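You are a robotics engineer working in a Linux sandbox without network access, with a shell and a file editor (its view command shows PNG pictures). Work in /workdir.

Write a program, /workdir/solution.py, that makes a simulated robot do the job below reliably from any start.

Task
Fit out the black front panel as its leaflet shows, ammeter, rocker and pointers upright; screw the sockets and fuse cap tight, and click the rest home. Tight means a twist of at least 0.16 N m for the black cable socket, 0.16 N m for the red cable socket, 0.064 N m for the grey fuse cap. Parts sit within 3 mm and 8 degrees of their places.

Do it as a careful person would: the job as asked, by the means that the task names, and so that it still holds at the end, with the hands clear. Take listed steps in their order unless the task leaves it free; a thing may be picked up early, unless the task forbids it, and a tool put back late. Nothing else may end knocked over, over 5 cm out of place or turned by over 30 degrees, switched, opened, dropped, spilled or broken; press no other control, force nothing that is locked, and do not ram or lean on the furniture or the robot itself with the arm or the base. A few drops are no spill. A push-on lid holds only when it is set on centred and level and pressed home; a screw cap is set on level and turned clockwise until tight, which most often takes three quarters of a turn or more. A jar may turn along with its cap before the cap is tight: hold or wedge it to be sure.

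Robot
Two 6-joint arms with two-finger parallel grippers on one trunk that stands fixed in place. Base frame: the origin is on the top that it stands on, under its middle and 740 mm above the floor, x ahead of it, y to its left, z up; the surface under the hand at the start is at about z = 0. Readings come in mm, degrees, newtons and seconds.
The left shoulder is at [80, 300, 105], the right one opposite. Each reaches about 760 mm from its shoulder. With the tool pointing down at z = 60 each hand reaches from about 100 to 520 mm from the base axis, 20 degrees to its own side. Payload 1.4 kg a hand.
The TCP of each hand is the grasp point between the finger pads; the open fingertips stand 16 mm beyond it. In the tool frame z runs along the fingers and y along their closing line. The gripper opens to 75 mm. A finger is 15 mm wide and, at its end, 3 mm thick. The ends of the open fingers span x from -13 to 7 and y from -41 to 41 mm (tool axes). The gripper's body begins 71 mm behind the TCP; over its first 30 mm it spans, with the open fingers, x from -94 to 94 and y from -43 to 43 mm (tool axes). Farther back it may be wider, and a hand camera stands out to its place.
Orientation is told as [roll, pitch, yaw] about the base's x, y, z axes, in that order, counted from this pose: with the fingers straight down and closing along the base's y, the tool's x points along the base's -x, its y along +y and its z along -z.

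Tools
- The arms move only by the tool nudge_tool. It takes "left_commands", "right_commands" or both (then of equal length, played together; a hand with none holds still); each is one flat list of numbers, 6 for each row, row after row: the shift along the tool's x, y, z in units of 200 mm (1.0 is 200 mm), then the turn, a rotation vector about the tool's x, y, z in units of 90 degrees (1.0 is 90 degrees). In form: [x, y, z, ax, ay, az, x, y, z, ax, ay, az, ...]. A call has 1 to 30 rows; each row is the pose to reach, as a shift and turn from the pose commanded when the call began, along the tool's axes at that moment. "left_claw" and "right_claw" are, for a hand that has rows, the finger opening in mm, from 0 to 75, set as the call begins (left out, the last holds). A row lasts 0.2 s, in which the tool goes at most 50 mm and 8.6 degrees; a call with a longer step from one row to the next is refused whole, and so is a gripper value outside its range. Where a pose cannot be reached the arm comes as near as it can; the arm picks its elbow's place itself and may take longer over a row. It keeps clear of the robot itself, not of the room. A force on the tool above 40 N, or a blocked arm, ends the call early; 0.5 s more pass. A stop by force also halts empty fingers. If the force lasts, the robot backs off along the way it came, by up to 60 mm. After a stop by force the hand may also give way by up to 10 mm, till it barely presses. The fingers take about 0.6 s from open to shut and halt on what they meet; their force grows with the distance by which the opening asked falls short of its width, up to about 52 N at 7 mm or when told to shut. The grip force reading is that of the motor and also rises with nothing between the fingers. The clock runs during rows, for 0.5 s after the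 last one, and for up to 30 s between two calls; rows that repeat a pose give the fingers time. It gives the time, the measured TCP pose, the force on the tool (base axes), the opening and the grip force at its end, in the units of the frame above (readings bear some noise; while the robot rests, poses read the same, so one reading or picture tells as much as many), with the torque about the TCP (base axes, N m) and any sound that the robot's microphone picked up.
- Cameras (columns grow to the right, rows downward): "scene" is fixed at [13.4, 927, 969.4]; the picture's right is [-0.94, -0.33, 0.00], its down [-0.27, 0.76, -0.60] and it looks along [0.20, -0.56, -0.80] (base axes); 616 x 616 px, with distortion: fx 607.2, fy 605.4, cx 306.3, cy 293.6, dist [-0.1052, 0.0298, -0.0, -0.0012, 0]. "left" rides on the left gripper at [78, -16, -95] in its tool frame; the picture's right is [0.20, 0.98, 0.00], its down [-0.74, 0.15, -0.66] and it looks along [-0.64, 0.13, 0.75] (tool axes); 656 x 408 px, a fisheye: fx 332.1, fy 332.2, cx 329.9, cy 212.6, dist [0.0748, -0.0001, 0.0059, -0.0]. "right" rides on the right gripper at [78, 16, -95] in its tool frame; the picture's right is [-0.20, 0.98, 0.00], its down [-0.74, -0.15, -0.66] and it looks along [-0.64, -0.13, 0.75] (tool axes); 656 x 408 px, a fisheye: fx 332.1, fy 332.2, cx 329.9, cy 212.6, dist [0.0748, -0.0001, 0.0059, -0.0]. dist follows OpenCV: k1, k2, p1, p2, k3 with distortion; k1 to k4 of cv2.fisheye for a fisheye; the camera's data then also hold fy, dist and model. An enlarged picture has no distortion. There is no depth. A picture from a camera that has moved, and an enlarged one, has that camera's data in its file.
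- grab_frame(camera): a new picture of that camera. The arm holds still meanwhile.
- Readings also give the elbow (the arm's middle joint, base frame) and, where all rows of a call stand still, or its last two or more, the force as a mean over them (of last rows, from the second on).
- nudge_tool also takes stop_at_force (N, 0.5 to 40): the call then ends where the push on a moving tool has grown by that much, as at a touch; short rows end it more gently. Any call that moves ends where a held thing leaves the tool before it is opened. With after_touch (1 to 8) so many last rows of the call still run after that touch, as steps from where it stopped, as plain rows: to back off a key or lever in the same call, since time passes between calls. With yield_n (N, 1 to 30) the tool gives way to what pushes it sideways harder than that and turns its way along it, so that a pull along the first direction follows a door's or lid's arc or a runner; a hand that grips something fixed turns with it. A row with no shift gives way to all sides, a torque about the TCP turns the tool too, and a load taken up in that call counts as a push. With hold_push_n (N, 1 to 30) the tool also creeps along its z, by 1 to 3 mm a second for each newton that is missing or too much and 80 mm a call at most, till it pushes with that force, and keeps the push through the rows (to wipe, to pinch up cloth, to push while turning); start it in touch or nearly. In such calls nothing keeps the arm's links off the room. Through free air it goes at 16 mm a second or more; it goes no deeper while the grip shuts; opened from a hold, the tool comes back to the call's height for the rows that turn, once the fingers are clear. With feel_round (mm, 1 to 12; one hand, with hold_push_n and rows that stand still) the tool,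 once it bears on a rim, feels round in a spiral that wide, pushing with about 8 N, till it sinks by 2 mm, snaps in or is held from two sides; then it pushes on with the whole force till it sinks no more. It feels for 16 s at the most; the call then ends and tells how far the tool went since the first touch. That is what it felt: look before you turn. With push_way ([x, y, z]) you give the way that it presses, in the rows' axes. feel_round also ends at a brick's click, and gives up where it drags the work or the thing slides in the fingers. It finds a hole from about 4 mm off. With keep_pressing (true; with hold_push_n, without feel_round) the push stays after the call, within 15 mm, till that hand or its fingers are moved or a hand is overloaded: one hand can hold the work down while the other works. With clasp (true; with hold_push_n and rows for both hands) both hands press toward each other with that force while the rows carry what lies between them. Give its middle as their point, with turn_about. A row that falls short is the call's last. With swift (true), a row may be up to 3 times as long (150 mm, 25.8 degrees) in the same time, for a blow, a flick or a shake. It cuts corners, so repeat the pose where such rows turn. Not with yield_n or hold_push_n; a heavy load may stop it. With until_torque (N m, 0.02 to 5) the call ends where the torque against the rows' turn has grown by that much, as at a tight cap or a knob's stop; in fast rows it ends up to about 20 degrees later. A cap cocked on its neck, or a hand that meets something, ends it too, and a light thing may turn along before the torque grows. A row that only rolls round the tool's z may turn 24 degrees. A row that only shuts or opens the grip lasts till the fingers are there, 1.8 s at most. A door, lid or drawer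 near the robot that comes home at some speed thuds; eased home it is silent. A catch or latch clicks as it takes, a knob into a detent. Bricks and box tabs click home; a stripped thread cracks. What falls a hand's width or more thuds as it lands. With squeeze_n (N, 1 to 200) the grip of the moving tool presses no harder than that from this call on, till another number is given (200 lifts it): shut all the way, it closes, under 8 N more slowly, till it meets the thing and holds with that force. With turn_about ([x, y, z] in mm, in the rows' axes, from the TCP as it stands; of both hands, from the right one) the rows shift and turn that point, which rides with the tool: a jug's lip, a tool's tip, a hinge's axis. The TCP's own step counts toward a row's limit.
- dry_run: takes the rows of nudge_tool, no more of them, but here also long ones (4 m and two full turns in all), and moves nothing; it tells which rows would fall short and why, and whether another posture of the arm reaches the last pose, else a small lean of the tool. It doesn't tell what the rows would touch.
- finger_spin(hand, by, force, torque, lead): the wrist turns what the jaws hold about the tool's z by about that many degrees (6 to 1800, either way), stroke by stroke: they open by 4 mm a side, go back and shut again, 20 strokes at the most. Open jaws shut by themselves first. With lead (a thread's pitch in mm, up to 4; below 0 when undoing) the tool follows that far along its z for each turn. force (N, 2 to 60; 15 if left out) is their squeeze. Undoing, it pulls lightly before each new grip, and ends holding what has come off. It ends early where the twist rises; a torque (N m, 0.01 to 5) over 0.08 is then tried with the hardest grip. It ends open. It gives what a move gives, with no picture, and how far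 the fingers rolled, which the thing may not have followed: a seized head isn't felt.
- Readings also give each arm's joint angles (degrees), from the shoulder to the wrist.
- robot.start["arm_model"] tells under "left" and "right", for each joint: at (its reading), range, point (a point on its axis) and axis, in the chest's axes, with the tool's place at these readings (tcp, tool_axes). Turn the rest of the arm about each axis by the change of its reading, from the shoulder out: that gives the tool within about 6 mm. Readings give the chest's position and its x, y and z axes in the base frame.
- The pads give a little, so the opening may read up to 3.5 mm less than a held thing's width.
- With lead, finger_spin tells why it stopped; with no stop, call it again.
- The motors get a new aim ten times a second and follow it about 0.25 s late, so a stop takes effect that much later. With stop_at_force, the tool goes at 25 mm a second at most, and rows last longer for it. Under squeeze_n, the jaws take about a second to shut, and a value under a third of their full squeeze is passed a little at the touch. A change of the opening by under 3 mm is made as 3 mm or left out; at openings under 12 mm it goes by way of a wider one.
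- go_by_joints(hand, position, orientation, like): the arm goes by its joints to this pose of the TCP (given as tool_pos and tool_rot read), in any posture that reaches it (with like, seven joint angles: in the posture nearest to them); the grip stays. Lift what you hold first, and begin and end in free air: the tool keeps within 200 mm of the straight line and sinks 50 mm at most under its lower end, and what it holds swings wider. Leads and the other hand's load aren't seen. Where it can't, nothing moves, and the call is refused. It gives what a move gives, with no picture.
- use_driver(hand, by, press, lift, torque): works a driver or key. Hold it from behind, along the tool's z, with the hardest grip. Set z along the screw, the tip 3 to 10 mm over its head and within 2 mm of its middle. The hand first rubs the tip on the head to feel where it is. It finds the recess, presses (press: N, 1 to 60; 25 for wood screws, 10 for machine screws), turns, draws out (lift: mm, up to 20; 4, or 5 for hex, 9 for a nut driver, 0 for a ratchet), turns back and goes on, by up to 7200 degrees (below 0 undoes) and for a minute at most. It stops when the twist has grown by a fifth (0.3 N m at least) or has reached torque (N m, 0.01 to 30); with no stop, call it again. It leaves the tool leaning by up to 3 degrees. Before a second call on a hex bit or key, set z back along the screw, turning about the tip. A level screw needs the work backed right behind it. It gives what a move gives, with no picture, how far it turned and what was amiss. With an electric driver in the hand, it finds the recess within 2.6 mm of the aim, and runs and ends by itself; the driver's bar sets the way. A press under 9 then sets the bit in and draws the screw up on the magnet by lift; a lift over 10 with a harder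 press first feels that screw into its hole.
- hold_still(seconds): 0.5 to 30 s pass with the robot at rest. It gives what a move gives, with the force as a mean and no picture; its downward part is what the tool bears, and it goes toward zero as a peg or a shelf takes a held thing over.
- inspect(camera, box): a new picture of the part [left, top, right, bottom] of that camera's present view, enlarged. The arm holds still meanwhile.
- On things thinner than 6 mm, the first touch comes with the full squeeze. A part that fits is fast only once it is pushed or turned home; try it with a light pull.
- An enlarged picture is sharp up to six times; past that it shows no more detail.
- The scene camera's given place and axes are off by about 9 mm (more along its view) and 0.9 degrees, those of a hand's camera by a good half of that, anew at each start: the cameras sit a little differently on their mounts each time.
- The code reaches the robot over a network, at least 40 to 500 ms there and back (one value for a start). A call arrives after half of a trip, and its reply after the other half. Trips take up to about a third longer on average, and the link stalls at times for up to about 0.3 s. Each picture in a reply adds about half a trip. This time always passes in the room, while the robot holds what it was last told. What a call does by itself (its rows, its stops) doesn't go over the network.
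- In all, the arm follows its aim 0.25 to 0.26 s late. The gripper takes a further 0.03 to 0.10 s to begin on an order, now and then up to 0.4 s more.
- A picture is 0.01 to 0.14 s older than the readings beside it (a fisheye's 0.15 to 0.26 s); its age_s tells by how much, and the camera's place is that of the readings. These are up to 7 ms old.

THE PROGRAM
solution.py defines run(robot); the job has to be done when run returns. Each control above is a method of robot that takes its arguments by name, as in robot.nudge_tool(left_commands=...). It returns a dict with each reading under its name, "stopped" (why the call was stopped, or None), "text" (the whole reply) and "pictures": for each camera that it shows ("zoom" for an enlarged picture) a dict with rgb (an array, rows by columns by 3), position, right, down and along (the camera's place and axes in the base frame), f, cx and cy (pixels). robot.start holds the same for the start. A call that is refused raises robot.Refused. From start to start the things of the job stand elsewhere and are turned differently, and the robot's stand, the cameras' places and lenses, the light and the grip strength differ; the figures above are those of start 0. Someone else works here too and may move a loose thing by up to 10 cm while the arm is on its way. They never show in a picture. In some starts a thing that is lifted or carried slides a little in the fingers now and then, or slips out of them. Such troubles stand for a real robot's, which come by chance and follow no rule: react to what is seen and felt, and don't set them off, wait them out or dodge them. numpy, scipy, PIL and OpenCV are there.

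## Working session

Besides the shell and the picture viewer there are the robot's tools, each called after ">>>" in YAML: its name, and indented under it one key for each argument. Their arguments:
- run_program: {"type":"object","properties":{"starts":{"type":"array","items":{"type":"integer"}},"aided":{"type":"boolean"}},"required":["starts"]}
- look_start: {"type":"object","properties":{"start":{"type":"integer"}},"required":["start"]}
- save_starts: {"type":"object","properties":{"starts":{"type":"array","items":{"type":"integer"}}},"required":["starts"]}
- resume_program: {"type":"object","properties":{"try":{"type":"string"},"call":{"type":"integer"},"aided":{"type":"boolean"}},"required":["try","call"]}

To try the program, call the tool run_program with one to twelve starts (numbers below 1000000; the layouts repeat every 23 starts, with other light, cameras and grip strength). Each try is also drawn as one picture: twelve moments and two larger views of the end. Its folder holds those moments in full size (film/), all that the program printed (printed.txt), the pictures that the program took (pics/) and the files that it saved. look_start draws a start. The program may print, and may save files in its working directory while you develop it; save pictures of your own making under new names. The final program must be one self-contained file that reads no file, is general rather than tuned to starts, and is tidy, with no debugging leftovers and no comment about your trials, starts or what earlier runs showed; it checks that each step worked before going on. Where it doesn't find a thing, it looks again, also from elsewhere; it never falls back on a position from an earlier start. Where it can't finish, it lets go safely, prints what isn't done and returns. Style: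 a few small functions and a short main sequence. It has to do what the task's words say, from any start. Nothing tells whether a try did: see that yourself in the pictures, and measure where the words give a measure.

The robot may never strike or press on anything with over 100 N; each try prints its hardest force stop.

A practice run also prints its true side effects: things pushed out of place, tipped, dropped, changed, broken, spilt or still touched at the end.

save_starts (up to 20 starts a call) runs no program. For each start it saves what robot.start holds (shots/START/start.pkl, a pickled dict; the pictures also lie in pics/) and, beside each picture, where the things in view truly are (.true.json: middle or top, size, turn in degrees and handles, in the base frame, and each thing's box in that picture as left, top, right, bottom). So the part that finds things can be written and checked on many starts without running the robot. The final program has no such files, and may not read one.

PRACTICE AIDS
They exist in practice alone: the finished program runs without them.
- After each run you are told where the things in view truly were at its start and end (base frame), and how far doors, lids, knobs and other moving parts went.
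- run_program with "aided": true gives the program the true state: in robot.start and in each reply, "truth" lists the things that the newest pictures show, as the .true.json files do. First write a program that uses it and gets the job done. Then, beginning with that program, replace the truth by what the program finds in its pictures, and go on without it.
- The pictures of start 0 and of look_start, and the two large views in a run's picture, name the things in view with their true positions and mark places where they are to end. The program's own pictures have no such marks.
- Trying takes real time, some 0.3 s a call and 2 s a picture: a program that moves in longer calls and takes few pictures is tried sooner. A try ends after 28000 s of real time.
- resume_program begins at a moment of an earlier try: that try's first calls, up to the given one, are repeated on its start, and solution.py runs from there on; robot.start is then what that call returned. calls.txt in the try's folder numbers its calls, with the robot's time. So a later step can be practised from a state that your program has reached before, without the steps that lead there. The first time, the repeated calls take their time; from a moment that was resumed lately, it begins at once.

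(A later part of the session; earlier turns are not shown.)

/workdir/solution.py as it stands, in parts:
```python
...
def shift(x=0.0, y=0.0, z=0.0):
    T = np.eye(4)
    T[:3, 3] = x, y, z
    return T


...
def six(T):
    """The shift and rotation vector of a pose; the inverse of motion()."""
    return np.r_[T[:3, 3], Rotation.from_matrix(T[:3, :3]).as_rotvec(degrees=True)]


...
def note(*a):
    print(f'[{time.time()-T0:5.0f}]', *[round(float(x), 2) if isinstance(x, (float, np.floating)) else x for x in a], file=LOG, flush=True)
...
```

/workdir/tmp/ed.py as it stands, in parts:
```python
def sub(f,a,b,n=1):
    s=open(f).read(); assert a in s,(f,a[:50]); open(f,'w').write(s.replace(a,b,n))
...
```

```bash
cd /workdir && ls dev && cat dev/final.py && wc -l dev/*.py && cat dev/job.py
```

```text
arm.py
bench.py
blob.py
blob.sh
build.sh
e1.py
e10.py
e11.py
e12.py
e13.py
e14.py
e15.py
e16.py
e17.py
e2.py
e3.py
e4.py
e5.py
e6.py
e7.py
e8.py
e9.py
final.py
geo.py
head.py
ins.sh
job.py
kin.py
kin0.py
lg.sh
lib0.py
ls.sh
main.py
match.py
models.py
mont.py
panel.py
parts.py
plan.py
t1.py
t2.py
t3.py
t4.py
t5.py
tail.py
u2.py
util.py
v1
v2
v3
v4
v5
v6
v7
v8
vis.py
import re,ast,builtins
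src=open('/workdir/dev/head.py').read()+'\n'+'\n\n'.join(open(f'/workdir/dev/{f}.py').read().strip('\n')+'\n' for f in 'geo kin vis models parts match arm panel bench plan job main'.split())
src=re.sub(r'(?m)^ *(note|show)\(.*\n','',src)
src=re.sub(r'\n{4,}','\n\n\n',src)
open('/workdir/solution.py','w').write(src)
tree=ast.parse(src)
loads=[n.id for n in ast.walk(tree) if isinstance(n,ast.Name) and isinstance(n.ctx,ast.Load)]
attrs=[n.attr for n in ast.walk(tree) if isinstance(n,ast.Attribute) and isinstance(n.ctx,ast.Load)]
defined=set(dir(builtins))
for n in ast.walk(tree):
    if isinstance(n,(ast.Import,ast.ImportFrom)):
        for a in n.names:
            defined.add(a.asname or a.name)
            if (a.asname or a.name) not in loads: print('unused import',a.name)
    if isinstance(n,(ast.FunctionDef,ast.ClassDef)):
        defined.add(n.name)
        if n.name not in loads+attrs and n.name not in('run','__init__'): print('unused def',n.name)
    if isinstance(n,ast.Name) and isinstance(n.ctx,ast.Store): defined.add(n.id)
    if isinstance(n,ast.arg): defined.add(n.arg)
    if isinstance(n,ast.ExceptHandler): defined.add(n.name)
    if isinstance(n,ast.Attribute) and isinstance(n.ctx,ast.Store) and n.attr not in attrs: print('unused attr',n.attr)
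    if isinstance(n,ast.FunctionDef):
        L={m.id for m in ast.walk(n) if isinstance(m,ast.Name) and isinstance(m.ctx,ast.Load)}
        S={m.id for m in ast.walk(n) if isinstance(m,ast.Name) and isinstance(m.ctx,ast.Store)}|{a.arg for a in n.args.args}
        if S-L-{'_','self'}: print('unused in',n.name,S-L-{'_','self'})
        if n.end_lineno-n.lineno>30: print('long',n.name,n.end_lineno-n.lineno)
for n in tree.body:
    if isinstance(n,ast.Assign):
        for m in ast.walk(n.targets[0]):
            if isinstance(m,ast.Name) and m.id not in loads: print('unused global',m.id)
print('undefined',set(loads)-defined)
for i,l in enumerate(src.split('\n'),1):
    if len(l)>120: print('wide',i,len(l),l[:60])
print(len(src.split('\n')),'lines')
   200 dev/arm.py
   252 dev/bench.py
     1 dev/blob.py
    16 dev/e1.py
    71 dev/e10.py
    65 dev/e11.py
    16 dev/e12.py
    28 dev/e13.py
    44 dev/e14.py
    16 dev/e15.py
    24 dev/e16.py
    20 dev/e17.py
    19 dev/e2.py
     9 dev/e3.py
    29 dev/e4.py
    25 dev/e5.py
    12 dev/e6.py
    32 dev/e7.py
    13 dev/e8.py
    17 dev/e9.py
    34 dev/final.py
    54 dev/geo.py
     6 dev/head.py
   320 dev/job.py
    96 dev/kin.py
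    19 dev/kin0.py
    73 dev/lib0.py
    16 dev/main.py
   112 dev/match.py
    34 dev/models.py
    12 dev/mont.py
    52 dev/panel.py
   101 dev/parts.py
   304 dev/plan.py
     5 dev/t1.py
    64 dev/t2.py
    18 dev/t3.py
    43 dev/t4.py
    17 dev/t5.py
    56 dev/tail.py
    80 dev/u2.py
    21 dev/util.py
   213 dev/vis.py
  2659 total
# ---------------------------------------------------------------- handling the parts

FIRM, LOOSE = 40, 13  # squeezes: one that holds a part fast, one that lets it swing


class Fitting:
    """The work on one part, from the table to its seat."""

    def __init__(self, bench, part):
        self.bench, self.arm, self.part = bench, bench.arm, part
        self.held, self.sure, self.seated, self.snaps = None, False, False, bench.arm.snaps
        self.misses = self.presses = self.turned = self.steps = 0  # steps: those taken with the present hold
        self.home, self.fix = bench.seat(part), np.eye(4)  # fix: from the plan to what is seen at the seat

    @property
    def pose(self):
        return self.arm.pose @ self.held

    @property
    def rim(self):
        """The part's pose as it first touches its seat."""
        return shift(z=self.part.travel) @ self.home

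    @property
    def height(self):
        return (self.pose - self.rim)[2, 3]

    def take(self):
        arm, bench, part = self.arm, self.bench, self.part
        seen = bench.find(part)
        plan = Plan(bench, part)
        grasp = plan.choose(seen, self.misses)
        if grasp is None:
            bench.blanks.append(part.middle(seen))
            raise Mishap("there is no room to take it")
        arm.travel(hover(grasp.tool), left_claw=grasp.opening)
        tool = bench.confirm(part) @ inv(seen) @ grasp.tool
        arm.move(tool @ shift(z=-22), 2.5)
        arm.move(tool, 1.5, 5)
        off = inv(arm.pose) @ tool
        note("grasp off", six(inv(off)))
        if part.slim and plan.askew(grasp.held) and plan.onward(grasp.held) < np.inf:
            self.pinch()
        else:
            arm.grip(0, squeeze_n=FIRM)
        if arm.width < 4:
            bench.blanks.append(part.middle(seen))
        self.held, self.sure, self.steps = shift(off[0, 3], 0, off[2, 3]) @ grasp.held, False, 0
        arm.move(hover(tool))
        self.check()

    def pinch(self):
        """Shuts the fingers lightly; on a thin thing they often overshoot, and then try anew."""
        arm = self.arm
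        for attempt in range(5):
            if attempt:
                arm.grip(arm.width + 8)
            arm.grip(0, squeeze_n=LOOSE)
            if arm.heed(arm.robot.hold_still(seconds=1))["left_grip_force"] < 1.5 * LOOSE:
                break

    def check(self, swings=(0, -14, 14)):
        """Measures how the part lies in the fingers, between which it may have slid or swung."""
        arm, part = self.arm, self.part
        if arm.width < 4:
            raise Mishap("it is not in the hand")
        view, tool = arm.look(part.middle(self.pose), 60), arm.pose
        patch = Patch(view, part.middle(self.pose), part.shape.radius + 25)
        starts = [self.pose]
        for out, swing in product((0, -4, 4), swings):
            poses = [tool @ shift(z=out) @ turn(z=twist) @ swung(self.held, swing) for twist in range(-36, 37, 18)]
            starts.append(best_match([patch], part.shape, poses, 8, tool[:3, :2].T)[1])
        fits = [fit(view, part.shape, start, (2, 2, 2, 2, 4, 2), tool, (3, 2, 1.3, 0.8, 0.5, 0.4)) for start in starts]

        def worth(found):
            """A fit's support; a new hold has to be borne out better, the more so with an unlikely swing."""
            swing = abs(wrap(lean_of(inv(tool) @ found[0]) - lean_of(self.held)))
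            return found[1] + 0.05 * (found is fits[0]) - 0.12 * ramp(swing, 3, 12) * (self.sure or not part.square)

        pose, support = max(fits, key=worth)
        pose = oriented(view, part, pose)
        note("in hand", six(inv(self.pose) @ pose), support, "lean", lean_of(inv(arm.pose) @ pose), "pad", apply(inv(pose) @ arm.pose, (0, 0, PAD)))
        show(view, part.shape, pose, part)
        self.sure = support > 0.3
        if self.sure:
            self.held = inv(tool) @ pose

    def let_go(self):
        """Eases any push, opens the fingers and draws them back."""
        arm = self.arm
        arm.slide(arm.pose)
        arm.grip(arm.width + 12)
        self.held = None
        arm.move(hover(arm.pose))

    def put_down(self):
        arm = self.arm
        _, tool, rest = Plan(self.bench, self.part).stopover(self.held)
        if tool is None:
            raise Mishap("there is no room to set it down")
        arm.travel(shift(z=20) @ tool)
        arm.move(shift(z=7) @ tool, 2)
        arm.slide(shift(z=-4) @ tool)
        note("down off", six(inv(tool) @ arm.pose), "at", self.part.middle(rest), rest[2, 2])
        self.bench.places[self.part] = rest
        self.let_go()

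    def fold(self, wall):
        """Swings a slim part in line with the fingers, by the panel's lower edge as a lever."""
        arm, lean = self.arm, lean_of(self.held)
        outside, under, risen, beside = folding(self.part, wall, self.held)
        arm.travel(shift(z=15) @ outside)
        arm.move(outside, 1.5)
        push = wall[:3, :3] * min(4 + 0.6 * arm.reply["left_grip_force"], 16)
        arm.slide(under, pushing(risen, risen[:3, 3], push @ (-0.15, 0, 0.35)))
        for _ in range(4):
            lag = (risen - arm.pose)[2, 3]
            if lag > 3:
                arm.slide(shift(z=min(lag, 10)) @ arm.aim)
        note("half", apply(inv(wall) @ arm.pose, (0, 0, PAD)), np.degrees(np.arcsin(-arm.pose[2, 0])), arm.reply["left_grip_force"])
        arm.slide(pushing(beside, beside[:3, 3], push @ (-1, 0, 0)))
        note("folded", apply(inv(wall) @ arm.pose, (0, 0, PAD)), np.degrees(np.arcsin(-arm.pose[2, 0])))
        arm.slide(shift(*25 * wall[:3, 0]) @ beside, step=12)
        arm.grip(0, squeeze_n=FIRM)
        self.held = swung(self.held, -lean)
        self.check((0, *range(-28, 50, 8)))

    def bring(self, plan):
        """Holds the part over its seat and measures both; tells whether its mark shows as it did before."""
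        arm, bench, part, held = self.arm, self.bench, self.part, self.held
        _, home = plan.dock(held)
        arm.travel(shift(z=part.travel + 14) @ home @ inv(held))
        self.check()
        view = arm.look()
        view.screen(part.shape, self.pose)
        panel, support = fit(view, PANEL, bench.panel, (2, 2, 2, 0.5, 0.5, 0.5), reaches=(3, 2, 1.5, 1, 0.5, 0.5))
        note("local", apply(inv(bench.panel) @ panel, part.seat) - part.seat, six(inv(bench.panel) @ panel)[3:], support)
        if support > 0.4:
            self.fix = panel @ inv(bench.panel)
        self.home = self.fix @ home
        return not part.mark or abs(six(inv(held) @ self.held)[5]) < 3

    def poised(self, angle, out, up, tilt=0, twist=0, down=0, drag=0):
        """The tool's pose with the part at its seat's rim, set out and tipped by an angle, pushed down and back."""
        way = (self.rim @ turn(z=angle))[:3, 0] * (-1 if self.part.cup else 1)
        pose = shift(*way * out) @ shift(z=up) @ self.rim @ turn(z=twist) @ tipped(angle, tilt)
        return pushing(pose @ inv(self.held), pose[:3, 3], (0, 0, -down) - drag * way)

    def dip(self, angle):
        """Dips one edge of the part in, draws it to the wall and rights it."""
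        arm, part, at = self.arm, self.part, partial(self.poised, angle)
        aside, pull = (5.0, 4.0) if part.square else (1.0, 1.8) if part.cup else (2.0, 1.8)
        arm.move(at(aside, 9, part.dip), 1.0)
        arm.slide(at(aside, -5, part.dip))
        note("dipped", angle, six(inv(self.rim) @ self.pose))
        up = self.height
        arm.slide(at(aside, up, part.dip, down=2.5), at(0, up, part.dip, down=2.5, drag=pull),
                  at(0, up - 2, down=3, drag=pull),
                  *(at(0, up - 3, -1, twist, 3.5, 0.7 * pull) for twist in (2.5, -2.5, 0)))
        note("wiggled", angle, six(inv(self.rim) @ self.pose))

    def stir(self):
        """While the part bears on the rim, wobbles it round in a widening spiral."""
        up = self.height - 1.5
        for steps in np.arange(60).reshape(-1, 6):
            if self.height > -3:
                self.arm.follow([self.poised(30 * k, -0.8 - k / 19, up, 4, (3 + k / 20) * np.sin(1.9 * k), 2.5)
                                 for k in steps], True)
                note("stirred", steps[0], six(inv(self.rim) @ self.pose))

    def sink(self):
        """Lets the part sink under a light push, as long as it does."""
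        for _ in range(4):
            up = self.height
            self.arm.slide(*(self.poised(0, 0, up - 3, 0, twist, 4) for twist in (1.5, -1.5, 0)))
            note("sunk", 0, six(inv(self.rim) @ self.pose))
            if up - self.height < 2 or self.height < 4 - self.part.travel:
                break
        self.arm.slide(self.poised(0, 0, self.height, down=1))
        note("eased", 0, six(inv(self.rim) @ self.pose))

    def enter(self, plan):
        """Sets the part into its seat, and lets go only if it has sunk in."""
        self.dip(plan.dip(self.home, self.held, 137 * self.misses))
        self.sink()
        if self.height > -3:
            self.stir()
            self.sink()
        if self.height > -self.part.travel / 2 or norm((self.pose - self.rim)[:2, 3]) > 4:
            self.arm.slide(shift(z=12 - self.height) @ self.arm.pose)
            raise Mishap("it did not go in")
        self.seated = True
        self.bench.places.pop(self.part, None)
        self.let_go()

    def press(self):
        """Presses the part with the shut fingers, harder each time; tells whether it is home."""
        arm, tool = self.arm, self.fix @ Plan(self.bench, self.part).press(self.presses)
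        top = apply(self.home, (0, 0, self.part.height))
        self.presses += 1
        arm.travel(shift(z=22) @ tool, left_claw=0)
        arm.move(shift(z=12) @ tool, 1.5)
        arm.slide(shift(z=-6) @ tool)
        note("touch", six(inv(tool) @ arm.pose))
        touch, forces = shift(z=(arm.pose - tool)[2, 3]) @ tool, [2]
        for force in (20, 27, 33, 38):
            forces = [*np.arange(forces[-1], force, 1.5), force, force]
            arm.follow([pushing(touch, top, (0, 0, -f)) for f in forces], True)
            note("pressed", force, six(inv(tool) @ arm.pose))
            if arm.snaps > self.snaps:
                break
        arm.follow([pushing(touch, top, (0, 0, -f)) for f in np.arange(force, 0, -5)] + [shift(z=12) @ touch], True)
        arm.move(hover(tool))
        return arm.snaps > self.snaps or not self.part.catch and self.sits()

    def screw(self):
        """Turns the part clockwise, stroke by stroke; tells whether it ran down its thread and got tight."""
        arm, part, opening = self.arm, self.part, self.part.widths[0] + 14
        arc = [self.fix @ T for T in Plan(self.bench, part).arc(opening)]
        note("arc", len(arc))
        arm.travel(hover(arc[0]), left_claw=opening)
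        arm.move(arc[0] @ shift(z=-18), 2)
        limit = self.turned + 1400
        while self.turned < limit:
            arm.move(arc[0], 1.5)
            arm.grip(0, squeeze_n=FIRM)
            if abs(arm.width - part.widths[0]) > 4:
                break
            for k in range(3, len(arc), 3):
                reached = arm.follow([pushing(T, T[:3, 3], (0, 0, -4)) for T in arc[k - 2:k + 1]], True)
                if not reached or self.twist > part.twist + 0.04:
                    break
            self.turned += 8 * k
            note("stroke", k, self.twist, six(inv(arc[k]) @ arm.pose))
            if self.twist > part.twist + 0.04 and self.snug(min(8 * (len(arc) - k - 1), 24)):
                self.let_go()
                return self.turned > 180
            arm.slide(arm.pose)
            arm.grip(opening)
            arm.follow(arc[k - 3::-1])
        self.let_go()
        return False

    @property
    def twist(self):
        return self.arm.reply["left_torque"][2]

    def snug(self, room):
        """Turns on in small steps with the hardest grip, till the twist is clear of the asked one and of friction."""
        arm, start, enough = self.arm, self.arm.aim, 1.6 * self.part.twist + 0.16
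        for angle in np.arange(0, room, 1.5):
            if self.twist < enough:
                arm.follow([start @ turn(z=angle)] * 3, True, left_claw=0, squeeze_n=200)
                note("snug", angle, self.twist)
        return self.twist >= enough

    def sits(self):
        """Looks whether the part is in its seat."""
        arm, part = self.arm, self.part
        arm.travel(gaze(part.middle(self.home), 190), left_claw=75)
        view = arm.look(part.middle(self.home), 50)
        view.screens.append((PANEL, self.fix @ self.bench.panel))
        pose, support = fit(view, part.shape, self.home, (1, 1, 3, 2, 2, 3), reaches=(3, 2, 1, 0.5, 0.4))
        note("seen", six(inv(self.home) @ pose), support)
        show(view, part.shape, pose, part)
        return support > 0.3 and norm((pose - self.home)[:2, 3]) < 3

    def advance(self):
        """Takes the next step; tells whether the part is home and fast."""
        part = self.part
        if self.seated:
            if self.screw() if part.twist else self.press():
                return True
            self.seated = self.sits()
            raise Mishap("it is not fast")
        if self.held is None:
            self.take()
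        plan = Plan(self.bench, part)
        self.steps += 1
        if self.steps > 4 or not self.sure or plan.onward(self.held) >= plan.stopover(self.held)[0]:
            self.put_down()
        elif plan.askew(self.held):
            self.fold(plan.wall(self.held)[1])
        elif self.bring(plan) and not plan.askew(self.held):
            self.enter(plan)
        return False

    def recover(self):
        """Gets the hand clear after a mishap, and notes whether it still holds the part."""
        arm = self.arm
        self.misses += 1
        if self.seated:
            self.held = None
            arm.grip(arm.width + 12)
        arm.follow([shift(z=up) @ arm.pose for up in (10, 25, 25, 25)])
        if self.held is not None and arm.width < 4:
            place = self.part.middle(self.pose)
            self.bench.places[self.part] = self.part.resting(*place[:2], 0, (0, 0), self.bench.floor(place))
            self.held = None
            self.seated = norm((place - self.home[:3, 3])[:2]) < 12 and self.sits()

    def complete(self):
        """Works the part home, trying again after each mishap; tells whether it got there."""
        for _ in range(80):
            try:
                if self.advance():
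                    self.bench.loose.remove(self.part)
                    return True
            except FAULTS as fault:
                note("MISHAP", fault)
                print(f"Setback with the {self.part.name}: {fault}")
                with suppress(*FAULTS):
                    self.recover()
                self.misses += 9 * isinstance(fault, Lost)
                if self.misses > 19:
                    break
        if self.held is not None:
            with suppress(*FAULTS):
                self.put_down()
        return False
```

```bash
cd /workdir && cat dev/arm.py dev/main.py dev/head.py && cat tmp/ed.py
```

```text
# ---------------------------------------------------------------- the arm

# What the readings miss: joint offsets (6), sag (4), the camera's seat (6), the foot's seat (3).
USUAL_ERRORS = np.r_[np.zeros(6), 0.04, 0.04, 0.55, 0.4, np.zeros(9)]
ERROR_SPREADS = np.r_[0.01, 0.5, 0.5, 3, 3, 3, 0.04, 0.04, 0.25, 0.25,
                      6, 6, 6, 0.3, 0.3, 0.3, 2, 0.3, 0.3]
CAMERA = np.array([78, -16, -95])
CRUISE = 140
ROW = np.array([200, 200, 200, 90, 90, 90])


class Mishap(Exception):
    """A step did not go as it should."""


class Lost(Mishap):
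    """A thing is nowhere to be seen."""


FAULTS = Mishap, ValueError, cv2.error  # the last two: a picture from which nothing can be reckoned


def bend(q, errors):
    return errors[:6] + np.r_[0, errors[6:10], 0] * loads(q)


def footing(errors):
    return motion([0, 0, *errors[16:], 0])


def true_tool(read, errors):
    q = joints_for(read)
    return footing(errors) @ tool_at(q + bend(q, errors))


def line(a, b, step=45.0, angle=7.5, least=0):
    """Poses from a (left out) straight to b."""
    v = six(inv(a) @ b)
    n = int(max(norm(v[:3]) / step, norm(v[3:]) / angle, least)) + 1
    return [a @ motion(v * k / n) for k in range(1, n + 1)]


def path(stops, *steps):
    return [T for a, b in zip(stops, stops[1:]) for T in line(a, b, *steps)]


def raised(T, fence=np.inf):
    """The joint angles of a pose at cruising height, over T or as near as reach and a fence allow."""
    up = shift(z=max(CRUISE - T[2, 3], 0)) @ T
    out = np.r_[T[:2, 3] - FOOT[:2], 0]
    for share in np.linspace(0, 1, 11):
        pose = shift(*out * share * (300 / norm(out) - 1)) @ up
        q = joints_for(pose)
        if 30 < q[2] < 150 and pose[0, 3] < fence and (norm(out) > 200 or share > 0.35):
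            break
    return np.clip(q, LOWEST + 5, HIGHEST - 5)


def gaze(target, distance, lean=0, side=0, spin=0):
    """A tool pose with the target in the camera's clear view, nearer or leaning more if need be."""
    for nearer, more in np.ndindex(12, 8):
        T = shift(*target) @ turn(z=heading(target - FOOT)) @ turn(y=-lean - 3 * more)
        aim = CAMERA + max(distance - 12 * nearer, 170) * np.array([-0.4, 0.1, 0.91])
        T = T @ turn(x=side) @ turn(z=spin) @ DOWN @ shift(*-aim)
        q = joints_for(T)
        if slack_of(q) > 5 and q[1] > -48:
            return T
    return tool_at(raised(downward(target, heading(target - FOOT))))


class Arm:
    """The left arm, addressed by where its fingers truly are."""

    def __init__(self, robot):
        self.robot, self.errors, self.sightings, self.snaps = robot, USUAL_ERRORS, [], 0
        self.fence = np.inf  # the hand cruises on the near side of this x
        self.lens = robot.start["pictures"]["left"]
        self.mount = inv(read_tool(robot.start)) @ read_camera(self.lens)
        self.heed(robot.start)

    def heed(self, reply):
        self.reply, self.width = reply, reply["left_width"]
        self.read = self.sent = read_tool(reply)
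        self.snaps += len(re.findall("heard:.*(?:snap|click)", reply["text"]))
        return reply

    @property
    def pose(self):
        return true_tool(self.read, self.errors)

    @property
    def aim(self):
        """Where the tool would be if nothing held it up."""
        return true_tool(self.sent, self.errors)

    @property
    def camera(self):
        return self.pose @ self.mount @ motion(self.errors[10:16])

    @property
    def stand(self):
        """The pose of the robot's stand: the readings hold true amid the work space, and the errors shift it."""
        middle = downward((350, 300, 60), 0)
        return shift(*(true_tool(middle, self.errors) - middle)[:2, 3])

    @property
    def upper_arm(self):
        return self.stand @ links(joints_for(self.read))[1]

    def orders(self, poses):
        """The poses to ask for so that the tool truly gets to the given ones."""
        joints = [joints_for(inv(footing(self.errors)) @ T) for T in poses]
        return [tool_at(np.clip(q - bend(q, self.errors), LOWEST + 1, HIGHEST - 1)) for q in joints]

    def rows(self, orders):
        return np.ravel([six(inv(self.sent) @ T) / ROW for T in orders]).tolist()

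    def follow(self, poses, touching=False, **options):
        """Runs through poses and tells whether all were in reach.

        In touch the soft arm lags behind its aim, which is then kept."""
        orders, reached = self.orders(poses), True
        while orders:
            steps = path([self.sent, *orders], 49, 8.5)
            steps, orders = steps[:30], steps[30:]
            try:
                reply = self.heed(self.robot.nudge_tool(left_commands=self.rows(steps), **options))
            except self.robot.Refused as refusal:
                raise Mishap(refusal) from refusal
            if reply["stopped"]:
                raise Mishap(reply["stopped"])
            if "out of reach" in reply["text"]:
                reached = False
            elif touching:
                self.sent = steps[-1]
        return reached

    def slide(self, *stops, step=5, **options):
        """Goes slowly through poses, in touch with something."""
        self.follow(path([self.aim, *stops], step, 3) + [stops[-1]], True, **options)

    def grip(self, opening, **options):
        self.follow([self.aim] * 3, True, left_claw=float(min(opening, 75)), **options)

    def move(self, goal, within=np.inf, step=25):
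        """Goes straight to a pose, then trims what the soft joints leave over."""
        lag = np.eye(4)
        for limit in (16, 10, 5):
            swing = abs(joints_for(goal) - joints_for(self.aim))[:3].max()
            self.follow(line(self.aim, goal, step, least=int(swing / 3)) + [goal])
            gap, lag = norm(self.pose[:3, 3] - goal[:3, 3]), inv(self.pose) @ goal @ lag
            if gap < within:
                return
            if gap > limit:
                self.sent = self.read @ lag
                raise Mishap("the hand is held up")

    def travel(self, goal, **options):
        """Goes up to cruising height, across and down to a pose."""
        stops = [joints_for(self.aim), raised(self.aim, self.fence), raised(goal, self.fence), joints_for(goal)]
        joints = [q for a, b in zip(stops, stops[1:]) for q in np.linspace(a, b, int(abs(b - a).max() / 5) + 2)[1:]]
        self.follow([*map(tool_at, joints), goal], **options)

    def can_reach(self, opening, *poses):
        """Asks the robot about a way down through poses near its own body, where it would stop short."""
        if all(norm(T[:2, 3] - FOOT[:2]) > 230 and norm(T[:2, 3]) > 260 for T in poses):
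            return True
        if abs(self.width - opening) > 3:
            self.grip(opening)
        orders = self.orders([tool_at(raised(poses[0], self.fence)), *poses])
        return not re.search("row [2-9]", self.robot.dry_run(left_commands=self.rows(orders))["text"])

    def look(self, target=None, radius=45):
        """The hand camera's whole view, or an enlarged one of a ball round the target."""
        if target is None:
            picture = self.robot.grab_frame(camera="left")["pictures"]["left"]
        else:
            point, size = apply(inv(self.camera), target), np.array(self.lens["rgb"].shape[1::-1])
            half = np.clip(self.lens["f"] * radius / norm(point), 55, 200)
            middle = np.clip(to_pixels(self.lens, point), half, size - half)
            box = [int(v) for v in (*(middle - half), *(middle + half))]
            picture = self.robot.inspect(camera="left", box=box)["pictures"]["zoom"]
        self.read = read_camera(picture) @ inv(self.mount)
        fingers = [(FINGERS[side], self.pose @ shift(y=side * self.width / 2)) for side in FINGERS]
        return View(picture, self.camera, fingers)

    def calibrate(self, panel):
        """Fits the arm's errors to all sightings of the panel and returns the panel's pose."""
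        def misfit(x):
            errors, back = x[3:], inv(upright(*x[:3], PANEL_TOP))
            mount = self.mount @ motion(errors[10:16])
            gaps = [six(inv(seen) @ back @ true_tool(read, errors) @ mount)
                    for read, seen in self.sightings]
            return np.r_[np.ravel(np.array(gaps) / (0.6, 0.6, 0.5, 0.15, 0.15, 0.15)),
                         (errors - USUAL_ERRORS) / ERROR_SPREADS]

        start = np.r_[panel[:2, 3], heading(panel[:, 0]), self.errors]
        x = least_squares(misfit, start, loss="soft_l1", ftol=1e-4).x
        self.errors = x[3:]
        return upright(*x[:3], PANEL_TOP)
# ---------------------------------------------------------------- the job


def run(robot):
    arm, left = Arm(robot), PARTS
    try:
        bench = Bench(arm, find_panel(arm))
        bench.survey()
        left = bench.loose
        while left and Fitting(bench, left[0]).complete():
            pass
    except FAULTS as fault:
        print(f"Stopped: {fault}")
    with suppress(*FAULTS):
        arm.travel(downward(FOOT + (240, 0, 70), 0), left_claw=75)
    print("Not fitted: " + ", ".join(part.name for part in left) if left else "The panel is fitted out.")
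"""Fits out the front panel with the left arm and its hand camera.

The arm's errors are calibrated on the panel, and the parts are found by matching their shapes.
Each part is then taken, measured in the fingers, regripped if it lies askew, set into its seat,
and pressed till it clicks or screwed till it is tight.
"""
def sub(f,a,b,n=1):
    s=open(f).read(); assert a in s,(f,a[:50]); open(f,'w').write(s.replace(a,b,n))
def between(f,a,b,new):
    s=open(f).read(); i=s.index(a); j=s.index(b,i) if b else len(s); open(f,'w').write(s[:i]+new+s[j:])
A,B,P,J,V='dev/arm.py dev/bench.py dev/plan.py dev/job.py dev/vis.py'.split()
```

```bash
cd /workdir && python3 - <<'E'
exec(open('tmp/ed.py').read())
L="        self.held, self.sure, self.steps = shift(off[0, 3], 0, off[2, 3]) @ grasp.held, False, 0\n"
sub(J,L,"")
sub(J,'        note("grasp off", six(inv(off)))\n','        note("grasp off", six(inv(off)))\n'+L)
E
python3 dev/final.py && cp solution.py dev/v8/final_b.py && grep -n "#" solution.py | head -80 && sed -n '/def take/,/def pinch/p' solution.py
```

```text
undefined set()
1750 lines
22:# ---------------------------------------------------------------- poses (4x4, mm, degrees)
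62:# ---------------------------------------------------------------- the left arm's kinematics
65:# Each joint: its offset from the joint before, its axis, its reading in the straight posture.
69:STIFFNESS = np.array([80, 80, 80, 10, 10, 10])  # N m per radian
158:# ---------------------------------------------------------------- shapes
227:# ---------------------------------------------------------------- pictures
247:        self.floor = 0.0  # the height of the top that it looks at
395:# The panel with its base, clamps, shafts and fuse holder, and the rack beside it, in the panel's frame.
400:# The left arm's foot and the trunk, in the base frame.
409:# ---------------------------------------------------------------- the parts
418:    seat: tuple          # its origin in the panel's frame when it is home
419:    travel: float        # how far it goes in from the first touch
420:    grip: float          # the height at which the pads take it
421:    widths: tuple        # across its y and x there; one width if it is round
422:    rests: tuple         # the tilts in which it lies still, the usual ones first
423:    usual: int = 1       # how many of those are usual
424:    mark: tuple = ()     # points that are light and points that are darker when it is upright
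425:    play: float = 0.0    # how far off its reckoned place that mark is looked for
426:    lean: int = 15       # the most that the tool may lean from its axis to fit it
427:    slim: bool = False   # it can be swung round between the pads
428:    dip: float = 9.0     # how far it is tilted to find its hole
429:    cup: bool = False    # it goes over its seat, not into it
430:    twist: float = 0.0   # N m, if it is screwed in
431:    catch: bool = True   # it clicks when it is pressed home
500:PARTS = [  # in the leaflet's order
512:# ---------------------------------------------------------------- recognising parts
515:PANEL_SHADE = 0.42  # how light the panel is beside the table
626:# ---------------------------------------------------------------- the arm
628:# What the readings miss: joint offsets (6), sag (4), the camera's seat (6), the foot's seat (3).
645:FAULTS = Mishap, ValueError, cv2.error  # the last two: a picture from which nothing can be reckoned
701:        self.fence = np.inf  # the hand cruises on the near side of this x
828:# ---------------------------------------------------------------- the panel
881:# ---------------------------------------------------------------- the loose parts on the table
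886:# Bearing and range from the arm's foot, then the stance of the look.
993:        self.blanks = []  # one place for each time that the hand went for a part in vain
1127:# ---------------------------------------------------------------- room for the hand
1129:PAD = 12.0  # the point of the pads that takes a part lies this far beyond the TCP
1211:# ---------------------------------------------------------------- choosing the way of a part
1216:    tool: np.ndarray     # the tool's pose on the table
1217:    held: np.ndarray     # the part's pose in the tool, once the fingers have squared it
1363:            short = np.sign(tilt) * np.clip(abs(tilt) - 33, 0, 12)  # it tips the rest of the way
1432:# ---------------------------------------------------------------- handling the parts
1434:FIRM, LOOSE = 40, 13  # squeezes: one that holds a part fast, one that lets it swing
1443:        self.misses = self.presses = self.turned = self.steps = 0  # steps: those taken with the present hold
1444:        self.home, self.fix = bench.seat(part), np.eye(4)  # fix: from the plan to what is seen at the seat
1734:# ---------------------------------------------------------------- the job
    def take(self):
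        arm, bench, part = self.arm, self.bench, self.part
        seen = bench.find(part)
        plan = Plan(bench, part)
        grasp = plan.choose(seen, self.misses)
        if grasp is None:
            bench.blanks.append(part.middle(seen))
            raise Mishap("there is no room to take it")
        arm.travel(hover(grasp.tool), left_claw=grasp.opening)
        tool = bench.confirm(part) @ inv(seen) @ grasp.tool
        arm.move(tool @ shift(z=-22), 2.5)
        arm.move(tool, 1.5, 5)
        off = inv(arm.pose) @ tool
        self.held, self.sure, self.steps = shift(off[0, 3], 0, off[2, 3]) @ grasp.held, False, 0
        if part.slim and plan.askew(grasp.held) and plan.onward(grasp.held) < np.inf:
            self.pinch()
        else:
            arm.grip(0, squeeze_n=FIRM)
        if arm.width < 4:
            bench.blanks.append(part.middle(seen))
        arm.move(hover(tool))
        self.check()

    def pinch(self):
```

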